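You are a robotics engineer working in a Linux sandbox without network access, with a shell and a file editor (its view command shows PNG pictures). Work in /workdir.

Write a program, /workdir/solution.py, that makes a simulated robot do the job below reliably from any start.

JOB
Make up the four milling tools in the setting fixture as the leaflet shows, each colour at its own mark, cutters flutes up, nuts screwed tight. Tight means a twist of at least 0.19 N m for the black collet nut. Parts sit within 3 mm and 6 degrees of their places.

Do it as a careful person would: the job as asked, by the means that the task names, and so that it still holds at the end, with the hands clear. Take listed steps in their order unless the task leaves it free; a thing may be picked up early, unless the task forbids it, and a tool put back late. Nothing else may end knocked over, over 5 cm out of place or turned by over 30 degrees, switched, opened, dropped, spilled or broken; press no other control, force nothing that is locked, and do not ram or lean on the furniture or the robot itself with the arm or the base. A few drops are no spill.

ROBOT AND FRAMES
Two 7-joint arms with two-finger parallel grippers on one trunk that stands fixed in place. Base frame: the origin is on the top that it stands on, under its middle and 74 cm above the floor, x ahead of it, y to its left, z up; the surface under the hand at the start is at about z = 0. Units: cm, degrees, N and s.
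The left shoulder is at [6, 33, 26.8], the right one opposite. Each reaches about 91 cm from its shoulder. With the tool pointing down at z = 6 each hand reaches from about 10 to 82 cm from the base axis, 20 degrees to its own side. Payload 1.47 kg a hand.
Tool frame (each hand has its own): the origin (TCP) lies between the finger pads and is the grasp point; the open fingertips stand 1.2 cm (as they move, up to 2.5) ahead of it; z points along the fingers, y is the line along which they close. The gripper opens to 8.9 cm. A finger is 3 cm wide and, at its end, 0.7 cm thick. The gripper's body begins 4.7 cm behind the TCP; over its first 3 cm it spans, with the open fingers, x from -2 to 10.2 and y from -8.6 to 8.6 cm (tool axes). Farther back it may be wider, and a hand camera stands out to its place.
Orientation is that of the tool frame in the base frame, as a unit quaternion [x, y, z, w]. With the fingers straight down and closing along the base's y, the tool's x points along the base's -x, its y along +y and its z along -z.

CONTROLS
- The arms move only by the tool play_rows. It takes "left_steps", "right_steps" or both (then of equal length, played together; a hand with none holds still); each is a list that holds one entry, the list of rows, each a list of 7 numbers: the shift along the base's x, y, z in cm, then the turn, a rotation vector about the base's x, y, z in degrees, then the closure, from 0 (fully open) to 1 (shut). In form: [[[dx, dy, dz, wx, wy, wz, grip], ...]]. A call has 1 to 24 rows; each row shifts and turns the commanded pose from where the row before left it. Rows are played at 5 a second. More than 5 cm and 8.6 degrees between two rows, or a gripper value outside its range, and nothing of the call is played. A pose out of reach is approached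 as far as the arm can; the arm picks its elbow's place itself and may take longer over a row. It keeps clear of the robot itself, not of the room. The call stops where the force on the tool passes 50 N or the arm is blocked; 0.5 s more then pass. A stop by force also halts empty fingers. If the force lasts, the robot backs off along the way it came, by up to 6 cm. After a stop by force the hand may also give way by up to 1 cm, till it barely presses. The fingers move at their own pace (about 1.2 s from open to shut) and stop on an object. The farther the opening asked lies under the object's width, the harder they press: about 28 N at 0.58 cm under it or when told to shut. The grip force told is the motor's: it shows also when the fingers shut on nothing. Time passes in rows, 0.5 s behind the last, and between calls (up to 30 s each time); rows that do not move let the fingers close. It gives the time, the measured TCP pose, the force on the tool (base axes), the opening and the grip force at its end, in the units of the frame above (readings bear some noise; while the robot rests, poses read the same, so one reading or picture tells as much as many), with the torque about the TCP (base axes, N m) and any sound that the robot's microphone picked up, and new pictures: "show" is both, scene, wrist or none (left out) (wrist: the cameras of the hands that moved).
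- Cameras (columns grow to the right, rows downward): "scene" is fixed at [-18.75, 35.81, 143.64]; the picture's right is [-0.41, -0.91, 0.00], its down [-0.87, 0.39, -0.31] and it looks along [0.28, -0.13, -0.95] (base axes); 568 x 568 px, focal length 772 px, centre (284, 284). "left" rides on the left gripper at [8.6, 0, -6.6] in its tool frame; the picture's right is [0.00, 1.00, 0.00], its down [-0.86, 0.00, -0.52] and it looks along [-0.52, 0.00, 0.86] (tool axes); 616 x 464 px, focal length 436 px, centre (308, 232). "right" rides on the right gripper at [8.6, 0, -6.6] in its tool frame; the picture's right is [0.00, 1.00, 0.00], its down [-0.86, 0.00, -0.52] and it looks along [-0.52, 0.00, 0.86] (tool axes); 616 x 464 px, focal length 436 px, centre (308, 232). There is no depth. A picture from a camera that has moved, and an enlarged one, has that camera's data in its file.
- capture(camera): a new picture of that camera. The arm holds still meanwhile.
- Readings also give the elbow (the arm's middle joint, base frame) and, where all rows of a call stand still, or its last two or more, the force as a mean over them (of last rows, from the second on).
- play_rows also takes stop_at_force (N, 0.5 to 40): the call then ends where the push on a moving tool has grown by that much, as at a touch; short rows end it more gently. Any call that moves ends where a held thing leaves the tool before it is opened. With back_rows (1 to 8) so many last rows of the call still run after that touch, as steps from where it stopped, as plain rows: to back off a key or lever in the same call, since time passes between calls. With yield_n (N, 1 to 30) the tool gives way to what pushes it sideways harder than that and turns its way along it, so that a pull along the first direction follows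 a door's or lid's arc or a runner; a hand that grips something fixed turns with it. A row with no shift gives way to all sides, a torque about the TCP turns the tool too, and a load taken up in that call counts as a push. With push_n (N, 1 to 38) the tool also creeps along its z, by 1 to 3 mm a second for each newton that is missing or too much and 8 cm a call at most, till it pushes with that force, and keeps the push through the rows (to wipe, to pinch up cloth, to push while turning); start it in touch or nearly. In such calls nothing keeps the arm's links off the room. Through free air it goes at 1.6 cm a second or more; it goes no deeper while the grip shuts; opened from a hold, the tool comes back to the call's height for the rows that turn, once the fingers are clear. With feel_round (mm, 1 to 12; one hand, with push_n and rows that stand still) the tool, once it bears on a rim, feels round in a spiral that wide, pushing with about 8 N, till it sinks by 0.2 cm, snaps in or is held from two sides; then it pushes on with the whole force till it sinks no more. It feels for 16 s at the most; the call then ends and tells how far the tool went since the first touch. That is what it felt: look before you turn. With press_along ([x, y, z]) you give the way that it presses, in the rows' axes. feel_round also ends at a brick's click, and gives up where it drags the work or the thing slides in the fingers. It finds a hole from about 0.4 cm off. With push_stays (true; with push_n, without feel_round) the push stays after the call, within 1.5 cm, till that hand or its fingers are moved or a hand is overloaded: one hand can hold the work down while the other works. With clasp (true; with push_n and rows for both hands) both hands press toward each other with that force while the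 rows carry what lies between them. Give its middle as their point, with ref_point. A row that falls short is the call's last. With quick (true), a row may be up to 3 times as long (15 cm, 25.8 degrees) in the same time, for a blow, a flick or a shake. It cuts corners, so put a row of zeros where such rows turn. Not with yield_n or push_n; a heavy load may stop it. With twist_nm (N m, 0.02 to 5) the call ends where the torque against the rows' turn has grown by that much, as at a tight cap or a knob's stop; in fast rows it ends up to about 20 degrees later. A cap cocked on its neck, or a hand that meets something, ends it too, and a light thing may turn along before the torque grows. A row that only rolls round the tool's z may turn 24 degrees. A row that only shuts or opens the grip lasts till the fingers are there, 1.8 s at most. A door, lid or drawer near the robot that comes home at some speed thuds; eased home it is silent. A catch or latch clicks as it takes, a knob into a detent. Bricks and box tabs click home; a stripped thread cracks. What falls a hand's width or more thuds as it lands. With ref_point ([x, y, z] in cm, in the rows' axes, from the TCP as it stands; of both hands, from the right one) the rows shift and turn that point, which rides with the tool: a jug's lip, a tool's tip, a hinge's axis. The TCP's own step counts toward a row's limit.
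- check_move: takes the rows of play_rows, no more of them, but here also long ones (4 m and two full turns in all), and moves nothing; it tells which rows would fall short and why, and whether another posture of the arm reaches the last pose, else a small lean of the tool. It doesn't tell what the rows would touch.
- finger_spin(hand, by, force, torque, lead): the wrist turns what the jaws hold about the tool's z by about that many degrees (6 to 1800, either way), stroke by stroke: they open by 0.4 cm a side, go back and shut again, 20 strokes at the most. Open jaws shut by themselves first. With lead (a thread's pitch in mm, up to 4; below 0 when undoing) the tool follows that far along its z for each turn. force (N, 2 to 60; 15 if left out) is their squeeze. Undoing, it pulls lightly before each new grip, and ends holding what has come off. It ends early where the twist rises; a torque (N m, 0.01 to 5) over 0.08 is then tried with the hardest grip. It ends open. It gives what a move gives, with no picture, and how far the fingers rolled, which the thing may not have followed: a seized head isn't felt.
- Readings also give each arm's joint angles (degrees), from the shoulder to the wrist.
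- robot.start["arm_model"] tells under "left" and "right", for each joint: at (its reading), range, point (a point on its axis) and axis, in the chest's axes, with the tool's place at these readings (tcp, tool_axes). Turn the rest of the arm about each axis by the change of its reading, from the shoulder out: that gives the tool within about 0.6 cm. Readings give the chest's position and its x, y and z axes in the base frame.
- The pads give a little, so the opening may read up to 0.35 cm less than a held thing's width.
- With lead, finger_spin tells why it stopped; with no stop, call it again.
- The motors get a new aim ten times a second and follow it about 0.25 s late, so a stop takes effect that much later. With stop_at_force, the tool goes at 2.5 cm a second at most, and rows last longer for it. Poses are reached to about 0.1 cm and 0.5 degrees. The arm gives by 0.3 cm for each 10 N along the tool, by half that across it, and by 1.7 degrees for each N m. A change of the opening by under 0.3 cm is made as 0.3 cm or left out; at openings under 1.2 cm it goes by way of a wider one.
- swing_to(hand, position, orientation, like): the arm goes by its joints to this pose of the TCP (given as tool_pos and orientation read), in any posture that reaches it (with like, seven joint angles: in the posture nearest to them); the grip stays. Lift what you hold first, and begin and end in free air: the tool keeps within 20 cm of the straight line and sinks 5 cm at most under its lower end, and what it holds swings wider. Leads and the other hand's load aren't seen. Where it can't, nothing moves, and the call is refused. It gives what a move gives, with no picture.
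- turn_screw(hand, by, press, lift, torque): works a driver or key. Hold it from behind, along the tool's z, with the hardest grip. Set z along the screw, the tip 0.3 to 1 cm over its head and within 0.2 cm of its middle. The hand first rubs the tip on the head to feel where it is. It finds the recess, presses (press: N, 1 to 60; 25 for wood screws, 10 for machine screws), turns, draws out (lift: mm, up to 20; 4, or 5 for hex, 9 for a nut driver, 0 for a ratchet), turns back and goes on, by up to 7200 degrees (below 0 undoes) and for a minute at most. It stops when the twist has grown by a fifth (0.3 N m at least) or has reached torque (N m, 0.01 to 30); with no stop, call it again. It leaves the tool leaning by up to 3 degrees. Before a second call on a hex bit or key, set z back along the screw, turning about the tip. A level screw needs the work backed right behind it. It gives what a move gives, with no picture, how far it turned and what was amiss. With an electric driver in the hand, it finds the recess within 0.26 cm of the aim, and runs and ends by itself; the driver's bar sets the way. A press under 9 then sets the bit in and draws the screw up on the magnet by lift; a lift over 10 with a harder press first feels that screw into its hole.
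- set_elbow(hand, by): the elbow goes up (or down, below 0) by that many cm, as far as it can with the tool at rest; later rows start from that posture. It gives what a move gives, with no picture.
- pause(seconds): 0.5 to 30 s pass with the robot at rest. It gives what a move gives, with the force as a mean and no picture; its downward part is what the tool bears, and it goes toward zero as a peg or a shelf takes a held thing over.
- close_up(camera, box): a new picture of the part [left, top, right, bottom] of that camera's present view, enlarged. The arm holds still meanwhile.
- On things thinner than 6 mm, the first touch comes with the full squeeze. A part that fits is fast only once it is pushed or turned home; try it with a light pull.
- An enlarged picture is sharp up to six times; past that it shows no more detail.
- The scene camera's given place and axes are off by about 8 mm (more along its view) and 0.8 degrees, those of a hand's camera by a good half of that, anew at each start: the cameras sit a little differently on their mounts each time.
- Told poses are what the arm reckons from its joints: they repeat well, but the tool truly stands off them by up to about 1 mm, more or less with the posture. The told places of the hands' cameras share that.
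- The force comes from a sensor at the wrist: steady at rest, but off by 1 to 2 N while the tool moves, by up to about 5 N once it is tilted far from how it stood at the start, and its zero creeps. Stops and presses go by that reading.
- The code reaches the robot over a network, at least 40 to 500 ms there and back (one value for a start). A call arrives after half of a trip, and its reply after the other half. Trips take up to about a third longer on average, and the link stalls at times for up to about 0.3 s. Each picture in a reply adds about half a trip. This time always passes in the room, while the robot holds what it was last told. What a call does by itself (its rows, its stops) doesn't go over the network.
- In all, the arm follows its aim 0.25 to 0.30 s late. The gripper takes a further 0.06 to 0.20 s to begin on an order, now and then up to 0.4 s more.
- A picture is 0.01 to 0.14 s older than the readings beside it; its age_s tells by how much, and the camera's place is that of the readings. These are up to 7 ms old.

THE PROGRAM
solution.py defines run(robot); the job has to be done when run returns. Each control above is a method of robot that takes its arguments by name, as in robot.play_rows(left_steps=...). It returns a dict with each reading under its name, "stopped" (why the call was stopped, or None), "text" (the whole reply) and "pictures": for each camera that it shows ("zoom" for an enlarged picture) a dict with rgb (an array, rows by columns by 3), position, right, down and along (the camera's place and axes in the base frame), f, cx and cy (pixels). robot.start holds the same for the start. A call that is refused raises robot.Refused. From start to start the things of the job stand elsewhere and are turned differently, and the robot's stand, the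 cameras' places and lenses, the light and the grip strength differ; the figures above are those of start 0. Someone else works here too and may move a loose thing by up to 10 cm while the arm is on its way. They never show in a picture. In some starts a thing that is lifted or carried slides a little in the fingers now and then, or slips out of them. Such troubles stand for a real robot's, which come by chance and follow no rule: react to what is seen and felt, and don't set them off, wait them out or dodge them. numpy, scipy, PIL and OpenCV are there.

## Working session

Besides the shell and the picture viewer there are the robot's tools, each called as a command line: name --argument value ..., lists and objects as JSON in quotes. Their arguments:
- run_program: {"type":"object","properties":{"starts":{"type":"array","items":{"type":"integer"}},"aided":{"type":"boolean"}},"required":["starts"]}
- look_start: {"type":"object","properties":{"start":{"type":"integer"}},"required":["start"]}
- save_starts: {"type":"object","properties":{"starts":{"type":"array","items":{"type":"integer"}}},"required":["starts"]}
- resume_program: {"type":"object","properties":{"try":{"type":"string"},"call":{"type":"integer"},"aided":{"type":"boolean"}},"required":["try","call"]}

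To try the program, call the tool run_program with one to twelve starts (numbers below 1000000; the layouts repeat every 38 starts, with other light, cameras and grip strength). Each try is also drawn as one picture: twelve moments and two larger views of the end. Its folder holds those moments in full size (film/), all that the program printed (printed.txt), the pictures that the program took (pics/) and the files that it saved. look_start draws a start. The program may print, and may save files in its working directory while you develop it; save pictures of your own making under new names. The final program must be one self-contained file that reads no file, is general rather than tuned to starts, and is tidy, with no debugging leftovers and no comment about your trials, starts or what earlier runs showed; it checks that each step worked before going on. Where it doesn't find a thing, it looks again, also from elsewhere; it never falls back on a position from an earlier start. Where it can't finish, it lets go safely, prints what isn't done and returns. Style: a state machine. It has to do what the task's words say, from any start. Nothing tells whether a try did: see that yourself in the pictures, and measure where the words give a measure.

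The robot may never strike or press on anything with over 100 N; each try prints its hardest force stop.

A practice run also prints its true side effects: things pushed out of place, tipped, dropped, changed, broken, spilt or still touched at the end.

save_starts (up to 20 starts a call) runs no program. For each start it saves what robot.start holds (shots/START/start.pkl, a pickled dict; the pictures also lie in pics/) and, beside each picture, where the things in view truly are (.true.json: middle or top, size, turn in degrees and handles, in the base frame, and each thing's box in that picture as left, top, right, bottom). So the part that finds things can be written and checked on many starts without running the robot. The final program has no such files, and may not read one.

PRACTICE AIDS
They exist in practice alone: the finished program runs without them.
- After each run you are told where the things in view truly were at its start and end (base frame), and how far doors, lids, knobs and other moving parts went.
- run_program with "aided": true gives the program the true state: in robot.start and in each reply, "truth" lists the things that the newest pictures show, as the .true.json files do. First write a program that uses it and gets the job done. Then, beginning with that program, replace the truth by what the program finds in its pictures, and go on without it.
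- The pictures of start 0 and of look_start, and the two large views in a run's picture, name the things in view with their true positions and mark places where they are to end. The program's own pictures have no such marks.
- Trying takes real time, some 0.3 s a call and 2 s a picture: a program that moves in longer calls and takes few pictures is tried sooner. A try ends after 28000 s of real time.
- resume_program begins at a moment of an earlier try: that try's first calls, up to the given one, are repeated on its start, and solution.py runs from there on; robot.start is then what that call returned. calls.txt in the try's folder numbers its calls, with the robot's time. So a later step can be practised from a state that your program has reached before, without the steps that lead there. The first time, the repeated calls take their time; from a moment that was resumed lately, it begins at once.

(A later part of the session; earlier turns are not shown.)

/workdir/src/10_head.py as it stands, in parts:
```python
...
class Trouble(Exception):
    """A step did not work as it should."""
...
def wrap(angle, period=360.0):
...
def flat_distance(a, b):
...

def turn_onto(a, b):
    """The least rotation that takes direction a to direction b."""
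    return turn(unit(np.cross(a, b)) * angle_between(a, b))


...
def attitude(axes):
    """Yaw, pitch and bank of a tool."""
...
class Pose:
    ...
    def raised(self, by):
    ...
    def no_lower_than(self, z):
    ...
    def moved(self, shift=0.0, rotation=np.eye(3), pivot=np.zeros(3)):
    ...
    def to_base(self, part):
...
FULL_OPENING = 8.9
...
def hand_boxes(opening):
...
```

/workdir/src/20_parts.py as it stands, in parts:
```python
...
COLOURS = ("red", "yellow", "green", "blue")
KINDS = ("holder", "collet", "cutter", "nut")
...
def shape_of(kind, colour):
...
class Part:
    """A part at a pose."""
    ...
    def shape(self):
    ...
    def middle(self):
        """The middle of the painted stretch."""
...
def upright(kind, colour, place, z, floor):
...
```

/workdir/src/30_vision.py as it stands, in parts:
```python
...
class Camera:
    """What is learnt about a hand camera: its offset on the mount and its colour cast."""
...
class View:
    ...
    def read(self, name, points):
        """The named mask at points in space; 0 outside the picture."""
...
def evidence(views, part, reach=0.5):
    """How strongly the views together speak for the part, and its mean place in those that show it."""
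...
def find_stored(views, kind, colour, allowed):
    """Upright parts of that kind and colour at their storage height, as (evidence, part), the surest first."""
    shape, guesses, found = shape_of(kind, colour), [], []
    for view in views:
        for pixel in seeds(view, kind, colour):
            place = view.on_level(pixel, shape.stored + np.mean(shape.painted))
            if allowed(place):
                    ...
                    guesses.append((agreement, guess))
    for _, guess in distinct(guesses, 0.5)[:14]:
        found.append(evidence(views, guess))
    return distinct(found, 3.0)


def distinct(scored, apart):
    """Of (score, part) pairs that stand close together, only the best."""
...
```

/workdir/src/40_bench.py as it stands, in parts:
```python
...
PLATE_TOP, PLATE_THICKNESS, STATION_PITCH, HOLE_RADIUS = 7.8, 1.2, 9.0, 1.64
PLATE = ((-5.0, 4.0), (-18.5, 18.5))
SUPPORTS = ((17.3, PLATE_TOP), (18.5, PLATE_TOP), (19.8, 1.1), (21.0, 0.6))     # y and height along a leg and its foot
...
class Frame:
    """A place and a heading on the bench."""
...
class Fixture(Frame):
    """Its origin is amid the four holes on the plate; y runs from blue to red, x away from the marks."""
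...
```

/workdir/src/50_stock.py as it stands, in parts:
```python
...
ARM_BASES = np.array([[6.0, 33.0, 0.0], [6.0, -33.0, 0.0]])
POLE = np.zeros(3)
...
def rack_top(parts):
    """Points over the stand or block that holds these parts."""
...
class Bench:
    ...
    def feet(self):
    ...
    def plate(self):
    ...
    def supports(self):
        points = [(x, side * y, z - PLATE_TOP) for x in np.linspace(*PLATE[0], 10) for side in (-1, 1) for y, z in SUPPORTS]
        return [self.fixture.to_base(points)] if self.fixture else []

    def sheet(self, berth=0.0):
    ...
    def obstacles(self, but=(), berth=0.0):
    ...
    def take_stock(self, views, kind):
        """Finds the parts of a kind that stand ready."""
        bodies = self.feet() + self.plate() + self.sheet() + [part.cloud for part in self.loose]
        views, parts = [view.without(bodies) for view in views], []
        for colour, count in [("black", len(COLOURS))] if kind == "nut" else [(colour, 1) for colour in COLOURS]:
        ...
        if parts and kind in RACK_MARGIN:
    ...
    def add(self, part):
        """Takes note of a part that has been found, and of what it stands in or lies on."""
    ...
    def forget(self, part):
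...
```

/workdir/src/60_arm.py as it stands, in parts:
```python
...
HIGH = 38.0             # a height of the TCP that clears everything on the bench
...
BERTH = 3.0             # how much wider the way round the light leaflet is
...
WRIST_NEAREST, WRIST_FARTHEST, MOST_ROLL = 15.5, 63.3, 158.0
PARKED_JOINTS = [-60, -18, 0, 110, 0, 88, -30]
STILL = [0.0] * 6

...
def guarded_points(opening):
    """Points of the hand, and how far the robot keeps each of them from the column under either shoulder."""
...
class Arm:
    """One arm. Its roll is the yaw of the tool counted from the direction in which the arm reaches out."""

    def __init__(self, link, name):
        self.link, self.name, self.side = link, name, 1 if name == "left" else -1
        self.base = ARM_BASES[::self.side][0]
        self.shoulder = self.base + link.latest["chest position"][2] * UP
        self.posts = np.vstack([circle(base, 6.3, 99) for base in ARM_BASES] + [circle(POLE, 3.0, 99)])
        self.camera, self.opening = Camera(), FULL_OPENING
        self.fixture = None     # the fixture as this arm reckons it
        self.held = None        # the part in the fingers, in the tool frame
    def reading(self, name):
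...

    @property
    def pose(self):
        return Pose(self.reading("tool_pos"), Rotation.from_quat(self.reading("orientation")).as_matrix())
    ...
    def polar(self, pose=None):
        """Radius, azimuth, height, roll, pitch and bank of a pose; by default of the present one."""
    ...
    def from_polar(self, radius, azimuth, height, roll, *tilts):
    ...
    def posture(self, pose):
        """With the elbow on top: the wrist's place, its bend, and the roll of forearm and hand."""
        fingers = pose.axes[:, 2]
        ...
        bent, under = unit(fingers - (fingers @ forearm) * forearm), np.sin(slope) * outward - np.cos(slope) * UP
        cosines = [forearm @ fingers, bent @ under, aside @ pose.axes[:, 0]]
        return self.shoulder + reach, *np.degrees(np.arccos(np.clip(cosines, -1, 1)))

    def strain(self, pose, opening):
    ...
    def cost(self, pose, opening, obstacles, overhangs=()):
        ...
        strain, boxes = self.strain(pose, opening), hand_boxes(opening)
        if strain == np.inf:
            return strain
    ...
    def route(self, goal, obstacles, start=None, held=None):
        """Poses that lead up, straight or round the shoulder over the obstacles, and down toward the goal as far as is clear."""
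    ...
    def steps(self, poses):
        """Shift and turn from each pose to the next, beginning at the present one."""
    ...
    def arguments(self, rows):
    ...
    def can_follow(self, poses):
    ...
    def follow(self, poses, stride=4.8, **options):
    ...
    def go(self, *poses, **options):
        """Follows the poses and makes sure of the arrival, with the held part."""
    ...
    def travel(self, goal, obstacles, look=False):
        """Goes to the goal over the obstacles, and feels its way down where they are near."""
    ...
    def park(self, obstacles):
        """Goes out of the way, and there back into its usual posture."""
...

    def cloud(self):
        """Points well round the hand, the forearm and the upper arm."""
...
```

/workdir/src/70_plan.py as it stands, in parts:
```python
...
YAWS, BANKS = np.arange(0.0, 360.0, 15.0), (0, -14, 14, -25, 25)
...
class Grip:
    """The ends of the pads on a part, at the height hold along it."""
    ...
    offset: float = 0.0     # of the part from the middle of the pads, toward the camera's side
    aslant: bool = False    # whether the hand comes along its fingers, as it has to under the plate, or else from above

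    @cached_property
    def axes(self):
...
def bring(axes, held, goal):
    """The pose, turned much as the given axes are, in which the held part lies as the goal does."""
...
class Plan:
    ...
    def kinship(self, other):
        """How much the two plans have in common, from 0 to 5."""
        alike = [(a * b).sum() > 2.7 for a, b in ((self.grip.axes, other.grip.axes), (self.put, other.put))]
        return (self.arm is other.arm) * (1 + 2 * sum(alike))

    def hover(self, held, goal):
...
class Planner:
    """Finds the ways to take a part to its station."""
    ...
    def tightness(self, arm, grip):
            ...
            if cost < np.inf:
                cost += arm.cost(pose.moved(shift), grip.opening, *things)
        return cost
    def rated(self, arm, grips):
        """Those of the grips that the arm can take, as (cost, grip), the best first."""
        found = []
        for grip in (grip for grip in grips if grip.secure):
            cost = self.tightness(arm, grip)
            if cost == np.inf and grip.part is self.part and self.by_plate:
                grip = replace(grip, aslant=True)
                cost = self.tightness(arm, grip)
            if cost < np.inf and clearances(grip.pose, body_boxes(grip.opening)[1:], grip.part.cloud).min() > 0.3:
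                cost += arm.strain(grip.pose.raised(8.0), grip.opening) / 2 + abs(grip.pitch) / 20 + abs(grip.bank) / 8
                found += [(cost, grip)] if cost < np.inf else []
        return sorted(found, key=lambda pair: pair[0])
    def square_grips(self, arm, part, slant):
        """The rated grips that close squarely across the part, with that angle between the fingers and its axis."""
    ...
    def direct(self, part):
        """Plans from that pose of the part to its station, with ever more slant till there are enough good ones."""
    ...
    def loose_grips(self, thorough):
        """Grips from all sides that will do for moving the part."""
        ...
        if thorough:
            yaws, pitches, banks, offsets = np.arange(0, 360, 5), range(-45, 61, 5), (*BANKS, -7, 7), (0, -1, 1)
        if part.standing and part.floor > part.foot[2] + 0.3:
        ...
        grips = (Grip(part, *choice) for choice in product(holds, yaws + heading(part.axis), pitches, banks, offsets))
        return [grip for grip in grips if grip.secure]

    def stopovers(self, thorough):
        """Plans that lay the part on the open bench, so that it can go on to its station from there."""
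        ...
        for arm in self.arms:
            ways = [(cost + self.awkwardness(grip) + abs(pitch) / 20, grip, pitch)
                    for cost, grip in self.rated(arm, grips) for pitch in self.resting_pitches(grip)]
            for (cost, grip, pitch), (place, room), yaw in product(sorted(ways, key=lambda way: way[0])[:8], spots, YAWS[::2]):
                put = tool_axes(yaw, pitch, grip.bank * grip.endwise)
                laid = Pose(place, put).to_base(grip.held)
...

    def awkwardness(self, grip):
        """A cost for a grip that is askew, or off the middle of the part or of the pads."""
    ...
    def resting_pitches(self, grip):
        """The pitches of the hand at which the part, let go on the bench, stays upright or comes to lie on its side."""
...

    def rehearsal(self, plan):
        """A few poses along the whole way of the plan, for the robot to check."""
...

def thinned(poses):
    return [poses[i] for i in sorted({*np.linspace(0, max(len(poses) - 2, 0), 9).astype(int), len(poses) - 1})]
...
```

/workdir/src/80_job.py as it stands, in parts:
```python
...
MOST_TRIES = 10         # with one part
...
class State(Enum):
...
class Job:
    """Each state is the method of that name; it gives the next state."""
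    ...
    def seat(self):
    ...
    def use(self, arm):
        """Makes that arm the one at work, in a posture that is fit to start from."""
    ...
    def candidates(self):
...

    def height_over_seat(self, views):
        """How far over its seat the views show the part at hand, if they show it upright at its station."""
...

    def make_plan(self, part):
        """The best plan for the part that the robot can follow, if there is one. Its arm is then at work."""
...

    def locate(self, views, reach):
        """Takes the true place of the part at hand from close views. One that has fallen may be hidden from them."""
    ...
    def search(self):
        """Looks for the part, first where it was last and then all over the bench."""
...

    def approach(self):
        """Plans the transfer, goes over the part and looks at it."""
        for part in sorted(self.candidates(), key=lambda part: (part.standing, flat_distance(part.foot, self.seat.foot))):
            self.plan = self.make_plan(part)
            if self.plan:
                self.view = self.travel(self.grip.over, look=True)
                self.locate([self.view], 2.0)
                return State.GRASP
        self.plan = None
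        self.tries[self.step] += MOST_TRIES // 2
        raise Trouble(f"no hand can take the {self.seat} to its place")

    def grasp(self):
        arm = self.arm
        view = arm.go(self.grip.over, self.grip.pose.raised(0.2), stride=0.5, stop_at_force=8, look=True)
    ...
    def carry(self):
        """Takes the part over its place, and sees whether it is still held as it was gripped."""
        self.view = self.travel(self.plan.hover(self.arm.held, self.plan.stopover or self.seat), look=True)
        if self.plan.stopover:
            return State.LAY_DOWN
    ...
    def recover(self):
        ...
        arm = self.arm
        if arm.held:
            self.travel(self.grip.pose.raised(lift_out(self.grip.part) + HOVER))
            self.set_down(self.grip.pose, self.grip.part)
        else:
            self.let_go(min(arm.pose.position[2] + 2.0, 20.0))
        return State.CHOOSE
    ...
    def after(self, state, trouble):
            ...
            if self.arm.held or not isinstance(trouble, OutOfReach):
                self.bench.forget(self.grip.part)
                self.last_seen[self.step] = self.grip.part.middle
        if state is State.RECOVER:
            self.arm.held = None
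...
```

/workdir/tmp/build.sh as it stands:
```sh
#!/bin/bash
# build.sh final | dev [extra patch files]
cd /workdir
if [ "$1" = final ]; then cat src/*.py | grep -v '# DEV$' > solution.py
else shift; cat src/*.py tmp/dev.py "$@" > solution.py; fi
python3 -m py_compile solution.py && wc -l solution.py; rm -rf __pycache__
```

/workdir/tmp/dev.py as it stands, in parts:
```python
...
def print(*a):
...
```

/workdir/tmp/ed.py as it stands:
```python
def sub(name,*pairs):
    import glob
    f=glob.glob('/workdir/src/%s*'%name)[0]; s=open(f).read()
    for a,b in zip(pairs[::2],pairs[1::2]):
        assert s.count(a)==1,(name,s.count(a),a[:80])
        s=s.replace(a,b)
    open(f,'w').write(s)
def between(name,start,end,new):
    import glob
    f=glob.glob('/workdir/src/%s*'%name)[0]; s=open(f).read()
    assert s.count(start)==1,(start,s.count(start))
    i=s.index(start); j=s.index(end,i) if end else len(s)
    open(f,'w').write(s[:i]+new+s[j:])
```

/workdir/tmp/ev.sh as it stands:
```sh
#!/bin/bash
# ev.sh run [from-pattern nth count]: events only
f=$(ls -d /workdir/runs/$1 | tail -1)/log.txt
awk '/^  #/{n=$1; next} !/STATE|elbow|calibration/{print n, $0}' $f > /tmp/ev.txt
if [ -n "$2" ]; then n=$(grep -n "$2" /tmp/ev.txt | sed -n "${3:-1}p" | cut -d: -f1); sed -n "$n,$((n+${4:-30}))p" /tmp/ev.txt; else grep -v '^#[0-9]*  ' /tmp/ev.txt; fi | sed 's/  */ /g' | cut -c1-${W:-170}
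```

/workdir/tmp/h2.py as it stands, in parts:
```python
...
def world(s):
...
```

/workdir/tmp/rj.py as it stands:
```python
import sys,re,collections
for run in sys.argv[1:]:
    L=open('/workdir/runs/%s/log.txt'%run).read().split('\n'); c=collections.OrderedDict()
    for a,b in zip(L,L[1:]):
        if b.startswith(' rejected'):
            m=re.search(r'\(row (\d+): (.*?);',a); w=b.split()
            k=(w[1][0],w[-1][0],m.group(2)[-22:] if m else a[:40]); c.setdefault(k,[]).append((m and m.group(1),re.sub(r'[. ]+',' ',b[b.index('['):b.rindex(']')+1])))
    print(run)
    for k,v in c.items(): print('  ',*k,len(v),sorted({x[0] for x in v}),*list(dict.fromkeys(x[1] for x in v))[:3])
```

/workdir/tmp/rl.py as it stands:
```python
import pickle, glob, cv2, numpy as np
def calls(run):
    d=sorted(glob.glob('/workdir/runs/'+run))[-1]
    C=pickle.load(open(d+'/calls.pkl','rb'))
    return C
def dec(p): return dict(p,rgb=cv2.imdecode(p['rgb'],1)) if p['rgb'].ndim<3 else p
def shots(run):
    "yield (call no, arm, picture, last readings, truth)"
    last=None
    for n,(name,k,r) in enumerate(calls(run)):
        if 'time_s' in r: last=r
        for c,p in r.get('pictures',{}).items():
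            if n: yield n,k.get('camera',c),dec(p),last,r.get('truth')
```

```bash
cd /workdir/tmp; cat > e.py <<'E'
from ed import *
sub('50','''        bodies = self.feet() + self.plate() + self.sheet() + [part.cloud for part in self.loose]
''','''        bodies = self.feet() + self.plate() + self.supports() + self.sheet() + [part.cloud for part in self.loose]
''','''        points = [(x, side * y, z - PLATE_TOP) for x in np.linspace(*PLATE[0], 10) for side in (-1, 1) for y, z in SUPPORTS]
        return [self.fixture.to_base(points)] if self.fixture else []
''','''        points = np.array([(x, y, z - PLATE_TOP) for x in np.linspace(*PLATE[0], 10) for y, z in SUPPORTS])
        return [self.fixture.to_base(points * [1, side, 1]) for side in (-1, 1) if self.fixture]
''')
sub('30','''    for _, guess in distinct(guesses, 0.5)[:14]:
        found.append(evidence(views, guess))
    return distinct(found, 3.0)
''','''    return distinct([evidence(views, guess) for _, guess in distinct(guesses, 0.5)[:14]], 3.0)
''','''    shape, guesses, found = shape_of(kind, colour), [], []
''','''    shape, guesses = shape_of(kind, colour), []
''')
E
python3 e.py; cat > h4.py <<'E'
from h2 import *
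import h2
def strain(self,pose,opening):
    points, berths = guarded_points(opening)
    offsets = pose.position + points @ pose.axes.T - ARM_BASES[:, None]
    offsets[..., 2] = np.maximum(offsets[..., 2] - self.shoulder[2], 0)
    sp=2*(np.linalg.norm(offsets, axis=2) - berths).min()
    return np.inf if sp<0 else max(2-sp,0)**2
Arm.strain=strain
for s,pl_ in [(11,0),(13,0),(16,0),(16,(16.9,-27.2)),(16,(24.6,-22.3)),(20,0),(31,0),(28,0),(32,0)]:
    b,arms=world(s)
    for k,c in product(KINDS,COLOURS):
        if (k,c)!=('nut','blue'): b.fitted[k,c]=seat(b.fixture,k,c)
    b.loose=[p for p in b.loose if p.kind=='nut']
    p=min(b.loose,key=lambda p:flat_distance(p.foot,arms[1].base))
    if pl_: p=upright('nut','black',pl_,0,0)
    b.loose=[p]; pl=Planner(arms,b,p,'blue')
    f=lambda q:'%.0f:%.0f/%.0f/%.0f%s'%(q[0],wrap(q[1].yaw),q[1].pitch,q[1].bank,'A'*q[1].aslant)
    D=sorted([q for sl in range(-60,61,10) for q in pl.square_grips(arms[1],p,sl)],key=lambda q:q[0])
    print(s,p.foot[:2],len(D),*map(f,D[:5]),flush=True)
    if len(D)<3: S=pl.rated(arms[1],pl.loose_grips(True)); print('   ',len(S),*map(f,S[:8]))
E
python3 h4.py
```

```text
11 [ 15.8 -31.7] 9 3:15/-30/0 3:0/-30/0 3:0/-20/0 3:15/-20/0 6:-180/50/0
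13 [ 20.1 -29.2] 0
    2 11:160/0/7 12:165/5/7
16 [ 13.1 -42.2] 51 1:-45/-20/0 1:-60/-20/0 1:-30/-20/0 1:-75/-20/0 1:-15/-20/0
16 [ 16.9 -27.2] 1 8:-75/60/0
    174 4:160/5/7 4:165/10/7 4:165/5/7 5:160/15/7 5:165/10/7 5:165/15/7 5:160/10/7 5:160/10/7
16 [ 24.6 -22.3] 0
    30 8:-15/55/-7A 8:-15/55/-7A 8:-15/55/-7A 8:-20/60/-7A 8:-20/60/-7A 8:-20/60/-7A 9:-15/60/-7A 9:-15/60/-7A
20 [ 18.4 -31.9] 1 15:-30/-10/0
    28 9:-25/-15/7 9:-25/-20/7 9:-30/-15/7 10:-30/-20/7 10:-25/-15/7 10:-35/-20/7 10:-20/-10/7 10:-25/-20/7
31 [ 17.9 -35.2] 9 4:105/50/0 4:-15/-20/0 5:105/40/0 5:105/60/0 5:-15/-10/0
28 [ 12.8 -25.7] 3 4:60/-30/0 4:60/-20/0 7:60/-40/0
32 [ 12.6 -24.7] 21 2:45/-30/0 2:60/-30/0 2:45/-20/0 2:60/-20/0 2:30/-30/0
```

```bash
cd /workdir/tmp; cat > h5.py <<'E'
exec(open('h4.py').read().split('for s,pl_')[0].replace('Arm.strain=strain','old=Arm.strain'))
for s,pl_ in [(11,0),(13,0),(16,(16.9,-27.2)),(20,0),(31,0)]:
    b,arms=world(s)
    for k,c in product(KINDS,COLOURS):
        if (k,c)!=('nut','blue'): b.fitted[k,c]=seat(b.fixture,k,c)
    b.loose=[p for p in b.loose if p.kind=='nut']
    p=min(b.loose,key=lambda p:flat_distance(p.foot,arms[1].base))
    if pl_: p=upright('nut','black',pl_,0,0)
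    b.loose=[p]; pl=Planner(arms,b,p,'blue')
    f=lambda q:'%.0f:%.0f/%.0f/%.0f%s'%(q[0],wrap(q[1].yaw),q[1].pitch,q[1].bank,'A'*q[1].aslant)
    for name,Arm.strain in (('norm',old),('flip',strain)):
      for h in (2.2,):
        S=pl.rated(arms[1],[Grip(p,h,*c) for c in product(np.arange(0,360,7.5),range(-45,76,5),(0,-7,7,-14,14,-25,25))])
        print(s,p.foot[:2],name,h,len(S),*map(f,S[:7]),flush=True)
E
python3 h5.py
```

```text
11 [ 15.8 -31.7] norm 2.2 125 3:8/-35/0 3:0/-35/0 3:8/-30/0 3:15/-35/0 4:0/-30/0 4:15/-30/7 4:0/-30/-7
11 [ 15.8 -31.7] flip 2.2 304 2:8/-30/0 2:8/-25/0 2:0/-25/0 2:0/-30/0 2:15/-25/0 2:15/-30/0 3:8/-25/7
13 [ 20.1 -29.2] norm 2.2 13 14:-38/45/-25A 14:-30/45/-25 14:-30/50/-25 15:82/-40/-25A 16:142/-35/25A 17:90/-40/-25 17:-38/-30/25A
13 [ 20.1 -29.2] flip 2.2 84 7:-22/35/-25 7:158/-30/25 8:158/-35/25 8:165/-20/25 8:-22/40/-25 8:-15/30/-25 8:165/-15/25
16 [ 16.9 -27.2] norm 2.2 82 6:75/-35/-14 6:75/-35/-25 6:82/-40/-14 7:-180/15/25 7:172/10/25 7:82/-35/-14 7:82/-35/-7
16 [ 16.9 -27.2] flip 2.2 256 3:165/5/14 3:165/10/14 3:165/10/7 4:165/15/7 4:172/10/14 4:172/0/25 4:172/5/14
20 [ 18.4 -31.9] norm 2.2 36 7:-30/-30/25 7:-22/-30/25 8:-15/-25/25 8:-38/-35/25 9:-22/-25/25 9:-30/-35/25 9:-45/-35/25
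20 [ 18.4 -31.9] flip 2.2 137 5:-135/-10/-25 5:-142/-5/-25 5:-142/0/-25 6:-135/-5/-25 6:-22/-15/14 6:-22/-20/25 6:-15/-15/25
31 [ 17.9 -35.2] norm 2.2 346 4:-8/-25/14 4:-15/-25/14 4:-75/-40/0 5:-8/-20/25 5:-8/-30/14 5:-68/-40/7 5:-60/-35/14
31 [ 17.9 -35.2] flip 2.2 723 2:-15/-15/7 3:-15/-15/0 3:-150/10/-14 3:-15/-20/7 3:-8/-15/7 3:-15/-15/14 3:-8/-15/14
```

```bash
cd /workdir/tmp; sed -i 's/Grip(p,h,\*c)/Grip(p,h-2.1*np.sin(np.radians(abs(c[2]))),*c)/; s/for h in (2.2,)/for h in (2.35,)/; s/(0,-7,7,-14,14,-25,25)/(0,-7,7,-14,14,-20,20)/' h5.py; python3 h5.py
```

```text
11 [ 15.8 -31.7] norm 2.35 58 3:8/-35/0 3:0/-35/0 3:15/-35/0 3:8/-30/0 3:0/-30/0 4:15/-30/0 4:15/-30/7
11 [ 15.8 -31.7] flip 2.35 206 2:8/-30/0 2:8/-25/0 2:0/-30/0 2:0/-25/0 2:15/-25/0 2:15/-30/0 3:8/-25/7
13 [ 20.1 -29.2] norm 2.35 0
13 [ 20.1 -29.2] flip 2.35 35 10:165/-5/14 11:-22/-10/7 11:165/-10/14 12:158/-15/14 12:-112/15/7A 12:-45/-20/14A 12:158/5/0
16 [ 16.9 -27.2] norm 2.35 22 6:75/-35/-14 7:82/-35/-7 8:90/-40/-7 8:82/-35/-14 8:82/-40/-14 9:75/-35/-7 9:90/-40/-14
16 [ 16.9 -27.2] flip 2.35 123 3:165/5/14 3:165/10/7 4:165/15/7 4:165/10/14 4:172/10/14 4:172/5/14 4:165/0/14
20 [ 18.4 -31.9] norm 2.35 3 11:-22/-30/14 11:-30/-30/14 14:-38/-30/14
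20 [ 18.4 -31.9] flip 2.35 59 6:-135/0/-14 6:-15/-10/0 7:-22/-15/14 7:-30/-20/14 7:-38/-20/14 7:-22/-20/14 7:-22/-15/7
31 [ 17.9 -35.2] norm 2.35 117 4:-8/-25/14 4:-75/-40/0 5:-15/-25/14 5:-68/-40/0 5:-68/-40/7 5:-8/-25/7 5:-75/-35/-7
31 [ 17.9 -35.2] flip 2.35 369 2:-15/-15/7 2:-15/-15/0 3:-8/-15/7 3:-15/-20/7 3:-150/10/-14 3:-15/-15/14 3:-8/-15/14
```

```bash
cd /workdir; cat > tmp/p_post.py <<'E'
def survey(s):
    import re
    l,r=s.arms; rb=l.link.robot; none=np.zeros((0,3))
    for s.arm in sorted(s.arms, key=lambda arm: -arm.side * arm.pose.position[1]):
        s.arm.go(s.arm.pose.no_lower_than(HIGH)); s.park()
    def chk(arm,poses):
        arm.opening=5.4
        t=rb.check_move(**arm.arguments(arm.steps(poses)))['text']; k=re.search(r'\(row (\d+): (.*?); short by ([\d.]+)',t)
        return 'ok' if not k else '%d %s%s'%(int(k.group(1))-len(poses),k.group(2)[:8]+k.group(2)[-4:].strip(),'+' if 'another post' in t else '')
    def swing(a,p,like): a.link.latest=rb.swing_to(hand=a.name,position=p.position.tolist(),orientation=Rotation.from_matrix(p.axes).as_quat().tolist(),like=[float(x) for x in like])
    J=lambda a:','.join('%.0f'%x for x in a.reading('joint angles'))
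    T=[(20.1,-29.2,165,-5,14),(20.1,-29.2,-22,-10,7),(20.1,-29.2,-112,15,7),(18.4,-31.9,-135,0,-14),(18.4,-31.9,-15,-10,0),(15.8,-31.7,8,-25,0),(16.9,-27.2,165,10,7),(17.9,-35.2,-150,10,-14)]
    for a,way,H,TT in ((r,1,30,T),(r,-1,30,T),(r,1,35,T[:2]),(l,1,30,T[:2]),(l,-1,30,T[:2])):
      for x,y,yaw,pitch,bank in TT:
        m=-a.side
        p=Grip(upright('nut','black',(x,y*m),0,0),2.2,yaw*m,pitch,bank*m).pose; _,az,_,roll,*_=a.polar(p)
        like=wrap(np.array([60*way-a.side*az,-50,-25*way,140,160*way,-85,-125*way+a.side*roll]))
        o='%s %d %d %s'%(a.name[0],way,H,(yaw,pitch,bank))
        try:
            swing(a,p.no_lower_than(H),like); o+=' '+J(a); c=chk(a,[p.no_lower_than(z) for z in np.linspace(H-2,0,14)]); o+=' '+c
            if c=='ok' and a is r:
                a.follow([p]); o+=' > '+J(a)+' miss %.1f'%np.linalg.norm(a.pose.position-p.position); a.follow([p.no_lower_than(H)]); o+=' > '+J(a)+' z%.0f'%a.pose.position[2]
            swing(a,a.from_polar(38.0, 60.0 * a.side, HIGH, -30.0 * a.side),PARKED_JOINTS)
            if abs(a.reading('joint angles')-PARKED_JOINTS).max()>15: o+=' park '+J(a)
        except rb.Refused as e: o+=' refused '+str(e)[:40]
        _b.print(o)
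    return State.DONE
Job.survey=survey
Job.report=lambda s:0
E
tmp/build.sh dev tmp/p_post.py
```

```text
2151 solution.py
```

run_program --starts '[222]' --aided true

```text
start 222: the program ran to its end; ended at 222 s after 75 calls; force stops 0; side effects: none; picture: runs/033_start222/film.png
truly, at the start (base frame, cm): red tool holder middle [40.8, 56.9, 6.8], turned -61.0 degrees; red collet middle [30.3, -19.2, 2.3], turned -87.0 degrees; red milling cutter middle [44.4, -19.7, 4.8], turned -69.0 degrees; yellow tool holder middle [31.8, 56.3, 6.8], turned -126.0 degrees; yellow collet middle [30.9, -29.9, 2.3], turned -87.0 degrees; yellow milling cutter middle [40.6, -9.6, 4.8], turned -69.0 degrees; green tool holder middle [41.4, 47.9, 6.8], turned -16.0 degrees; green collet middle [30.0, -13.8, 2.3], turned -87.0 degrees; green milling cutter middle [42.5, -14.7, 4.8], turned -69.0 degrees; blue tool holder middle [32.4, 47.3, 6.8], turned -76.0 degrees; blue collet middle [30.6, -24.6, 2.3], turned -87.0 degrees; blue milling cutter middle [38.7, -4.6, 4.8], turned -69.0 degrees; black collet nut middle [12.9, -5.7, 1.3], turned 122.0 degrees; black collet nut middle [14.9, -15.7, 1.3], turned 95.0 degrees; black collet nut middle [12.6, -24.7, 1.3], turned 95.0 degrees; black collet nut middle [28.5, -37.4, 1.3], turned 68.0 degrees
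truly, at the end (base frame, cm): red tool holder middle [40.8, 56.9, 6.8], turned -61.0 degrees; red collet middle [30.3, -19.2, 2.3], turned -87.0 degrees; red milling cutter middle [44.4, -19.7, 4.8], turned -69.0 degrees; yellow tool holder middle [31.8, 56.3, 6.8], turned -126.0 degrees; yellow collet middle [30.9, -29.9, 2.3], turned -87.0 degrees; yellow milling cutter middle [40.6, -9.6, 4.8], turned -69.0 degrees; green tool holder middle [41.4, 47.9, 6.8], turned -16.0 degrees; green collet middle [30.0, -13.8, 2.3], turned -87.0 degrees; green milling cutter middle [42.5, -14.7, 4.8], turned -69.0 degrees; blue tool holder middle [32.4, 47.3, 6.8], turned -76.0 degrees; blue collet middle [30.6, -24.6, 2.3], turned -87.0 degrees; blue milling cutter middle [38.7, -4.6, 4.8], turned -69.0 degrees; black collet nut middle [12.9, -5.7, 1.3], turned 122.0 degrees; black collet nut middle [14.9, -15.7, 1.3], turned 95.0 degrees; black collet nut middle [12.6, -24.7, 1.3], turned 95.0 degrees; black collet nut middle [28.5, -37.4, 1.3], turned 68.0 degrees
r 1 30 (165, -5, 14) 78,-35,-23,138,159,-88,78 ok > 78,1,-34,160,159,-31,78 miss 0.1 > 79,-36,-23,138,158,-88,79 z30
r 1 30 (-22, -10, 7) 82,-54,-35,137,163,-86,-100 ok > 91,-42,-76,165,134,-41,-98 miss 0.1 > 82,-54,-35,138,163,-86,-100 z30
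r 1 30 (-112, 15, 7) 84,-36,-25,139,158,-90,1 ok > 84,2,-38,160,159,-32,-2 miss 0.1 > 84,-36,-26,139,158,-90,1 z30
r 1 30 (-135, 0, -14) 72,-53,-37,138,165,-88,3 ok > 86,-40,-81,164,137,-42,3 miss 0.1 > 71,-53,-36,138,165,-88,2 z30
r 1 30 (-15, -10, 0) 72,-48,-33,139,165,-89,-115 ok > 91,-28,-76,164,144,-38,-115 miss 0.1 > 72,-49,-33,139,165,-89,-114 z30
r 1 30 (8, -25, 0) 79,-41,-42,138,170,-95,-137 -4 the arm body
r 1 30 (165, 10, 7) 92,-43,-34,137,167,-89,84 ok > 122,-19,-86,160,154,-36,77 miss 0.1 > 91,-43,-33,138,167,-89,84 z30
r 1 30 (-150, 10, -14) 56,-43,-40,136,167,-91,-2 ok > 90,-27,-95,157,149,-42,-6 miss 0.1 > 54,-42,-39,136,168,-90,-5 z30
r -1 30 (165, -5, 14) refused it found no way there; nothing moved
r -1 30 (-22, -10, 7) -54,-39,27,139,-158,-90,165 ok > -58,-2,48,161,-160,-31,173 miss 0.1 > -54,-40,27,139,-158,-90,165 z30
r -1 30 (-112, 15, 7) refused it found no way there; nothing moved
r -1 30 (-135, 0, -14) refused it found no way there; nothing moved
r -1 30 (-15, -10, 0) refused it found no way there; nothing moved
r -1 30 (8, -25, 0) refused it found no way there; nothing moved
r -1 30 (165, 10, 7) refused it found no way there; nothing moved
r -1 30 (-150, 10, -14) refused it found no way there; nothing moved
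r 1 35 (165, -5, 14) 68,-33,-17,129,162,-94,70 ok > 67,1,-21,160,158,-31,80 miss 0.1 > 69,-33,-17,129,162,-94,70 z35
r 1 35 (-22, -10, 7) 83,-52,-33,129,166,-92,-100 ok > 91,-42,-75,165,134,-41,-98 miss 0.0 > 83,-51,-33,128,166,-92,-100 z35
l 1 30 (165, -5, 14) 79,-35,-23,138,158,-88,78 ok
l 1 30 (-22, -10, 7) 81,-54,-36,137,163,-86,-101 ok
l -1 30 (165, -5, 14) refused it found no way there; nothing moved
l -1 30 (-22, -10, 7) -54,-39,27,138,-158,-90,165 ok
REAL 137 CPU 0
```

```bash
cd /workdir/tmp; cat > e.py <<'E'
from ed import *
sub('60','''PARKED_JOINTS = [-60, -18, 0, 110, 0, 88, -30]
''','''PARKED_JOINTS = np.array([-60.0, -18, 0, 110, 0, 88, -30])
FLIPPED_JOINTS = np.array([60.0, -50, -25, 140, 160, -85, -125])    # at an azimuth and a roll of 0
FLIP_HEIGHT = 34.0
''','''    """One arm. Its roll is the yaw of the tool counted from the direction in which the arm reaches out."""
''','''    """One arm. Its roll is the yaw of the tool counted from the direction in which the arm reaches out.

    To get down beside its own base it flips: the wrist is then on the far side of the hand.
    """
''','''        self.camera, self.opening = Camera(), FULL_OPENING
''','''        self.camera, self.opening, self.flipped = Camera(), FULL_OPENING, False
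''','''        """With the elbow on top: the wrist's place, its bend, and the roll of forearm and hand."""''','''        """With the elbow on top: the wrist's place, and the roll of forearm and hand."""''',
'''        cosines = [forearm @ fingers, bent @ under, aside @ pose.axes[:, 0]]
        return self.shoulder + reach, *np.degrees(np.arccos(np.clip(cosines, -1, 1)))
''','''        return self.shoulder + reach, *np.degrees(np.arccos(np.clip([bent @ under, aside @ pose.axes[:, 0]], -1, 1)))
''')
between('60','    def strain(self','        if strain == np.inf:','''    def strain(self, pose, opening, flipped=False):
        """A cost that grows toward the limits of the joints and the robot's own body, and is infinite beyond them."""
        wrist, *rolls = self.posture(pose)
        stretch = np.linalg.norm(wrist - self.shoulder)
        points, berths = guarded_points(opening)
        offsets = pose.position + points @ pose.axes.T - ARM_BASES[::self.side, None]
        offsets[..., 2] = np.maximum(offsets[..., 2] - self.shoulder[2], 0)
        own, other = (np.linalg.norm(offsets, axis=2) - berths).min(axis=1)
        if flipped:
            return 4 + max(2 - 2 * own, 0) ** 2 if own > 0 and stretch < WRIST_NEAREST + 4 else np.inf
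        spare = min(stretch - WRIST_NEAREST, WRIST_FARTHEST - stretch, 2 * own)
        if min(spare, other) < 0 or max(rolls) > MOST_ROLL:
            return np.inf
        reach = wrist - self.base
        along = np.clip((POLE - self.base)[:2] @ reach[:2] / (reach[:2] @ reach[:2]), 0, 1)
        crowding = max(11 - flat_distance(self.base + along * reach, POLE), 0) ** 2 / 2 + 2 * max(5 - other, 0)
        return max(2 - spare, 0) ** 2 + 1.5 * (max(rolls) / MOST_ROLL) ** 6 + crowding

    def cost(self, pose, opening, obstacles, overhangs=(), flipped=False):
        """The strain of a pose together with a cost for each part of the hand that comes close to something."""
        strain, boxes = self.strain(pose, opening, flipped), hand_boxes(opening)
''')
between('60','''    @property
    def twisted''','    def cloud(self)','''    def swing(self, pose, joints):
        self.link.latest = self.link.robot.swing_to(hand=self.name, position=pose.position.tolist(), like=joints.tolist(),
                                                    orientation=Rotation.from_matrix(pose.axes).as_quat().tolist())

    def flip(self, pose):
        """Flips on the way from where it is parked to high over the pose; tells whether it could."""
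        _, azimuth, _, roll, *_ = self.polar(pose)
        with suppress(self.link.robot.Refused):
            self.swing(pose.no_lower_than(FLIP_HEIGHT), wrap(FLIPPED_JOINTS + self.side * np.r_[-azimuth, np.zeros(5), roll]))
            self.flipped = True
        return self.flipped

    @property
    def twisted(self):
        """Whether the elbow has left its place over the arm."""
        return self.flipped or abs(self.reading("joint angles")[2]) > 35

    def park(self, obstacles):
        """Goes out of the way, and there back into its usual posture."""
        pose = self.from_polar(38.0, 60.0 * self.side, HIGH, -30.0 * self.side)
        if self.flipped:
            self.follow([self.pose.no_lower_than(FLIP_HEIGHT)], stride=2.0)
        else:
            self.travel(pose, obstacles)
        if self.twisted:
            self.go(self.pose.no_lower_than(FLIP_HEIGHT - 6))
            self.swing(pose, PARKED_JOINTS)
            self.flipped = False

''')
sub('70','''    aslant: bool = False    # whether the hand comes along its fingers, as it has to under the plate, or else from above
''','''    aslant: bool = False    # whether the hand comes along its fingers, as it has to under the plate, or else from above
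    flipped: bool = False   # whether the arm flips for it
''','''                cost += arm.cost(pose.moved(shift), grip.opening, *things)''','''                cost += arm.cost(pose.moved(shift), grip.opening, *things, flipped=grip.flipped)''',
'''        found = []
        for grip in (grip for grip in grips if grip.secure):
''','''        found = []
        if flat_distance(self.part.middle, arm.base) < 24:
            grips = grips + [replace(grip, flipped=True) for grip in grips if grip.part is self.part]
        for grip in (grip for grip in grips if grip.secure):
''','''                cost += arm.strain(grip.pose.raised(8.0), grip.opening) / 2 + abs(grip.pitch) / 20 + abs(grip.bank) / 8
''','''                cost += abs(grip.pitch) / 20 + abs(grip.bank) / 8
                cost += 0 if grip.flipped else arm.strain(grip.pose.raised(8.0), grip.opening) / 2
''','''        return (self.arm is other.arm) * (1 + 2 * sum(alike))''','''        return (self.arm is other.arm and self.grip.flipped == other.grip.flipped) * (1 + 2 * sum(alike))''',
'''        alike = [(a * b).sum() > 2.7 for a, b in ((self.grip.axes, other.grip.axes), (self.put, other.put))]''',
'''        alike = [turn_angle(self.grip.axes, other.grip.axes) < 32, turn_angle(self.put, other.put) < 32]''',
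'''np.arange(0, 360, 5), range(-45, 61, 5), (*BANKS, -7, 7), (0, -1, 1)''','''np.arange(0, 360, 7.5), range(-45, 61, 5), (*BANKS, -7, 7), (0, -1, 1)''',
'''        return [grip for grip in grips if grip.secure]

    def stopovers''','''        if thorough and part.standing and part.kind == "nut":       # as high as can be, so that the knuckles clear the plate
            grips = (replace(grip, hold=2.2 - part.shape.radius * np.radians(abs(grip.bank))) for grip in grips)
        return [grip for grip in grips if grip.secure]

    def stopovers''',
'''            ways = [(cost + self.awkwardness(grip) + abs(pitch) / 20, grip, pitch)
                    for cost, grip in self.rated(arm, grips) for pitch in self.resting_pitches(grip)]
            for (cost, grip, pitch), (place, room), yaw in product(sorted(ways, key=lambda way: way[0])[:8], spots, YAWS[::2]):
''','''            for (cost, grip, pitch), (place, room), yaw in product(self.shortlist(arm, grips), spots, YAWS[::2]):
''','''    def awkwardness(self, grip):''','''    def shortlist(self, arm, grips):
        """The best few of the grips that differ from each other, as (cost, grip, pitch at which the part is let go)."""
        ways = [(cost + self.awkwardness(grip) + abs(pitch) / 20, grip, pitch)
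                for cost, grip in self.rated(arm, grips) for pitch in self.resting_pitches(grip)]
        kept = []
        for cost, grip, pitch in sorted(ways, key=lambda way: way[0]):
            if len(kept) < 10 and all(turn_angle(grip.axes, other.axes) > 9 or grip.flipped != other.flipped for _, other, _ in kept):
                kept.append((cost, grip, pitch))
        return kept

    def awkwardness(self, grip):''')
between('70','    def rehearsal(self','def thinned','''    def way_there(self, plan):
        """A few poses along the way to the grip, for the robot to check."""
        return [*thinned(plan.arm.route(plan.grip.over, self.bench.obstacles(berth=BERTH))), plan.grip.over, plan.grip.pose]

    def way_across(self, plan, start):
        """The same for the way on which the part is carried."""
        held, goal = plan.grip.held, plan.stopover or self.seats[plan.arm]
        way = plan.arm.route(plan.hover(held, goal), self.bench.obstacles([self.part], BERTH), start, held)
        return [*thinned(way), bring(plan.put, held, goal)]


''')
sub('10','''def turn_onto(a, b):''','''def turn_angle(a, b):
    """The angle between two sets of axes."""
    return np.degrees(np.arccos(np.clip(((a * b).sum() - 1) / 2, -1, 1)))


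def turn_onto(a, b):''')
between('80','    def make_plan(self','    def locate(self','''    def rehearse(self, planner, plan):
        """Has the robot check the plan; tells whether nothing speaks against its grip, and whether against the rest."""
        arm = plan.arm
        self.use(arm)
        arm.opening = plan.grip.opening
        if plan.grip.flipped:
            self.park()
            puts = arm.can_follow(planner.way_across(plan, arm.pose))
            return not puts or (arm.flip(plan.grip.over) and arm.can_follow(planner.way_there(plan))), puts
        there = planner.way_there(plan)
        puts = arm.can_follow(there + planner.way_across(plan, plan.grip.pose))
        return puts or arm.can_follow(there), puts

    def make_plan(self, part, most_cost):
        """The best plan for the part that the robot can follow, if there is one. Its arm is then at work."""
        planner = Planner(self.arms, self.bench, part, self.colour)
        plans, resorts = planner.direct(part), [(10, False), (25, True)]
        shunned = [plan for plan in self.failed if flat_distance(plan.grip.part.foot, part.foot) < 2]

        def cost(plan):
            return plan.cost + sum(plan.kinship(other) for other in shunned)

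        for _ in range(60):
            while resorts and min([most_cost, *map(cost, plans)]) > resorts[0][0]:
                plans += planner.stopovers(thorough=resorts.pop(0)[1])
            plan = min(plans, key=cost, default=None)
            if not plan or cost(plan) > most_cost:
                break
            takes, puts = self.rehearse(planner, plan)
            if takes and puts:
                print(" plan", part, part.foot.round(2), round(part.tilt), part.floor, self.arm.name, "cost %.1f hold %.1f w %.1f" % (plan.cost, plan.grip.hold, plan.grip.width), np.round(attitude(plan.grip.axes)), np.round(attitude(plan.put)), plan.stopover and plan.stopover.middle.round(), "FLIP" * plan.grip.flipped, "ASLANT" * plan.grip.aslant)  # DEV
                return plan
            print(" rejected", plan.arm.name, round(plan.cost, 1), np.round(attitude(plan.grip.axes)), np.round(attitude(plan.put)), "FLIP" * plan.grip.flipped, "put" if takes else "take", bool(plan.stopover))  # DEV
            plans = [other for other in plans if other.arm is not plan.arm or other.grip is not plan.grip or (takes and other is not plan)]
            shunned.append(plan)
        return None

''')
between('80','    def approach(self','    def grasp(self','''    def approach(self):
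        """Plans the transfer, goes over the part and looks at it. Of several nuts an easy one comes first."""
        parts = sorted(self.candidates(), key=lambda part: flat_distance(part.foot, self.seat.foot))
        for most_cost, part in product((6.0, np.inf)[len(parts) == 1:], parts):
            self.plan = self.make_plan(part, most_cost)
            if self.plan:
                self.view = self.travel(self.grip.over, look=True)
                self.locate([self.view], 2.0)
                return State.GRASP
        self.doubt(parts[0])
        self.tries[self.step] += MOST_TRIES // 3
        raise Trouble(f"no hand can take the {self.seat} to its place")

''')
sub('80','''                self.bench.forget(self.grip.part)
                self.last_seen[self.step] = self.grip.part.middle
''','''                self.doubt(self.grip.part)
''','''    def height_over_seat(self, views):''','''    def doubt(self, part):
        """Has the part looked for again."""
        self.bench.forget(part)
        self.last_seen[self.step] = part.middle

    def height_over_seat(self, views):''',
'''        self.view = self.travel(self.plan.hover(self.arm.held, self.plan.stopover or self.seat), look=True)
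''','''        if self.arm.flipped:
            self.park()
        self.view = self.travel(self.plan.hover(self.arm.held, self.plan.stopover or self.seat), look=True)
''','''        if arm.held:
            self.travel(''','''        if arm.held:
            if self.grip.flipped and not arm.flipped:
                self.park()
                arm.flip(self.grip.pose)
            self.travel(''')
E
python3 e.py; cd ..; tmp/build.sh dev; ls tmp/p_*; cat tmp/p_chaos.py; cat tmp/p_res*.py 2>/dev/null
```

```text
2189 solution.py
tmp/p_chaos.py
tmp/p_drops.py
tmp/p_feel.py
tmp/p_hand.py
tmp/p_post.py
tmp/p_self.py
tmp/p_survey.py
tmp/p_touch.py
# dev only: opens the fingers at a random moment of the carry
_RNG=np.random.default_rng(); _LEFT=dict(holder=2,collet=3,cutter=4,nut=2); _T0[1]=4500
_carry=Job.carry
def carry(s):
    if s.tries[s.step]>1 or _RNG.random()>_LEFT[s.kind]/(4-COLOURS.index(s.colour)): return _carry(s)
    _LEFT[s.kind]-=1; arm=s.arm; rows=[]
    for step in arm.steps(arm.route(s.plan.hover(arm.held,s.plan.stopover or s.seat),s.bench.obstacles(berth=BERTH),held=arm.held)):
        count=int(max(np.linalg.norm(step[:3])/4.8,np.linalg.norm(step[3:])/8.5))+1; rows+=[step/count]*count
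    rows=(rows+[STILL]*3)[:24]; k=_RNG.integers(1,len(rows)); rows=rows[:k+3]
    arm.opening=arm.width+1.0
    a=arm.arguments(rows)
    for r in a[arm.name+'_steps'][0][:k]: r[6]=1.0
    arm.held=None; arm.link.latest=_SPY.play_rows(**a)
    raise PartLost('CHAOS %s'%s.seat)
Job.carry=carry
def screw(s): s.tight.add(s.colour); return State.CHOOSE
Job.screw=screw
```

```bash
cd /workdir/tmp; cat > mkres.py <<'E'
"mkres.py run:call ... -> p_res.py restores the job's beliefs in a resumed run"
from rl import *
import sys,base64
S={}
for a in sys.argv[1:]:
    run,n=a.split(':'); n=int(n); C=calls(run)
    t=[r for _,_,r in C[:n+1] if 'time_s' in r][-1]['time_s']
    ctx=[r['ctx'] for _,_,r in C[n+1:] if 'ctx' in r][0]; first=[r['ctx'] for _,_,r in C if r.get('ctx',{}).get('loose')][0]
    S[t]=(C[0][2]['cal'],ctx,first['loose']); print(a,t,ctx['kind'],ctx['colour'],ctx['state'])
open('p_res.py','w').write('''import base64 as _64
_S=_pickle.loads(_64.b64decode(%r))
def survey(s):
    t=s.arm.link.latest['time_s']; cal,ctx,first=_S[min(_S,key=lambda k:abs(k-t))]; b=s.bench
    for a in s.arms: a.camera.mount,a.camera.gains=cal[a.name][:2]; a.fixture=Fixture(*cal[a.name][2])
    b.fixture=s.arms[0].fixture; b.leaflet=Frame(*cal['leaflet']); b.fitted={k:Part(*q,7.8) for k,q in ctx['fitted'].items()}
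    b.racks=[rack_top([Part(*p) for p in first if p[0]==k]) for k in KINDS[:3]]
    for q in ctx['loose']: b.add(Part(*q))
    s.tight={c for k,c in b.fitted if k=='nut' and c!=ctx['colour']}
    s.arm=min(s.arms,key=lambda a:a.pose.position[2]+abs(a.pose.position[1]))
    return State.CHOOSE
Job.survey=survey
'''%base64.b64encode(pickle.dumps(S)))
E
cat > p_noscrew.py <<'E'
def screw(s): s.tight.add(s.colour); return State.CHOOSE
Job.screw=screw
E
python3 mkres.py 031_start163:539 031_start165:457 031_start168:623 031_start172:463 031_start183:199 031_start222:345; cd ..; tmp/build.sh dev tmp/p_res.py tmp/p_noscrew.py; grep -n '^ *457\b' runs/031_start165/calls.txt | cut -c1-150
```

```text
031_start163:539 1072.1 nut blue ['approach']
031_start165:457 900.5 nut blue ['approach']
031_start168:623 1317.3 nut blue ['approach']
031_start172:463 1025.6 nut blue ['approach']
031_start183:199 490.3 nut red ['approach']
031_start222:345 1046.7 nut blue []
2203 solution.py
457:457 900.5 s play_rows
```

resume_program --try "031_start165" --call 457 --aided true

```text
start 165: the program ran to its end; ended at 2455 s after 777 calls; force stops 0; side effects: none; picture: runs/034_start165/film.png
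truly, at the start (base frame, cm): red tool holder middle [25.3, 21.4, 6.8], turned -47.0 degrees; red collet middle [31.4, -51.3, 2.3], turned -82.0 degrees; red milling cutter middle [43.2, -62.8, 4.8], turned -94.0 degrees; yellow tool holder middle [16.7, 18.6, 6.8], turned -112.0 degrees; yellow collet middle [32.9, -62.0, 2.3], turned -82.0 degrees; yellow milling cutter middle [44.0, -52.0, 4.8], turned -94.0 degrees; green tool holder middle [28.1, 12.8, 6.8], turned -2.0 degrees; green collet middle [30.7, -45.9, 2.3], turned -82.0 degrees; green milling cutter middle [43.6, -57.4, 4.8], turned -94.0 degrees; blue tool holder middle [19.5, 10.1, 6.8], turned -62.0 degrees; blue collet middle [32.2, -56.6, 2.3], turned -82.0 degrees; blue milling cutter middle [44.4, -46.6, 4.8], turned -94.0 degrees; black collet nut middle [20.1, -29.2, 1.3], turned 111.0 degrees; black collet nut middle [17.2, -46.2, 1.3], turned 59.0 degrees; black collet nut middle [14.7, -53.8, 1.3], turned 96.0 degrees; black collet nut middle [15.6, -60.9, 1.3], turned 66.0 degrees
truly, at the end (base frame, cm): red tool holder middle [29.0, -1.5, 6.8], turned -91.0 degrees; red collet middle [29.0, -1.5, 12.3], turned 5.0 degrees; yellow tool holder middle [29.0, -10.5, 6.8], turned -91.0 degrees; yellow collet middle [29.0, -10.6, 12.3], turned 5.0 degrees; yellow milling cutter middle [29.0, -10.6, 14.6], turned -20.0 degrees; green tool holder middle [29.0, -19.5, 6.8], turned -91.0 degrees; green milling cutter middle [29.0, -19.6, 14.6], turned -36.0 degrees; blue tool holder middle [29.0, -28.5, 6.8], turned -90.0 degrees; blue collet middle [29.0, -28.5, 12.3], turned -21.0 degrees; blue milling cutter middle [29.0, -28.5, 14.6], turned -65.0 degrees; black collet nut middle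 [20.1, -29.2, 1.3], turned 111.0 degrees; black collet nut middle [29.0, -1.5, 13.0], turned 170.0 degrees; black collet nut middle [29.0, -10.5, 13.0], turned -157.0 degrees; black collet nut middle [29.0, -19.5, 13.0], turned 173.0 degrees; collet block middle [31.8, -53.9, 0.9], turned -82.0 degrees; cutter block middle [43.8, -54.7, 1.4], turned -94.0 degrees
approach: the black nut is no longer where it was
approach: the black nut is no longer where it was
approach: the black nut is no longer where it was
approach: the black nut is no longer where it was
Not done: blue nut not fitted, blue nut not tight
REAL 2086 CPU 620
```

```bash
cd /workdir/tmp; W=150 ./ev.sh 034_start165 'plan\|rejected' 1 24 | grep -v truth; python3 rj.py 034_start165 | cut -c1-200
```

```text
#6 rejected right 13.0 [165. -5. 14.] [-90. -5. 0.] FLIP take True
#13 rejected right 15.5 [150. -15. 14.] [-30. -15. 0.] FLIP take True
#20 plan black nut [ 20.06 -29.09 -0. ] 0 0.0 right cost 17.6 hold 1.9 w 4.2 [-22. -10. 7.] [-150. -10. 0.] [ 11. -59. 1.] FLIP 
#22 locate black nut 0.17 [ 0.15 -0.15 0. ]
#22 approach: the black nut is no longer where it was
#34 examine black nut [ 20.05 -29.23 1.37] 1 [0.82 0.73]
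#38 rejected right 12.3 [160. -5. 14.] [-90. -5. 0.] FLIP take True
#45 rejected right 15.5 [153. -15. 14.] [-30. -15. 0.] FLIP take True
#50 rejected left 20.3 [160. -5. 14.] [ 0. -5. 0.] take True
#55 plan black nut [ 20.04 -29.24 0.07] 1 0.0 right cost 17.5 hold 1.7 w 4.2 [-20. -10. 14.] [ 30. -10. 0.] [ 11. -59. 1.] FLIP 
#57 locate black nut 0.15 [ 0.24 -0.05 0. ]
#57 approach: the black nut is no longer where it was
#69 examine black nut [ 20.04 -29.23 1.37] 0 [0.82 0.71]
#73 rejected right 12.5 [163. -5. 14.] [-90. -5. 0.] FLIP take True
#78 rejected left 20.2 [163. -0. 14.] [ 0. -0. 0.] take True
#83 rejected right 16.5 [163. 5. 7.] [-30. 5. 0.] FLIP take True
#90 rejected right 18.6 [148. -30. 14.] [-60. -30. 0.] FLIP take True
034_start165
   r T  meet the robot's body 59 ['2', '3', '4', '5', '8', '9'] [165 -5 14 ] [-90 -5 0 ] [150 -15 14 ] [-30 -15 0 ] [160 -5 14 ] [-90 -5 0 ]
   l T uld meet the other arm 63 ['9'] [160 -5 14 ] [ 0 -5 0 ] [163 -0 14 ] [ 0 -0 0 ] [156 -10 14 ] [ 60 -10 0 ]
   l T  meet the robot's body 4 ['9'] [-36 35 -14 ] [30 35 0 ] [-35 35 -14 ] [30 35 0 ] [-33 35 -14 ] [30 35 0 ]
   r T   #201 REFUSED swing_to it found no way  1 [None] [160 -5 14 ] [-90 -5 0 ]
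```

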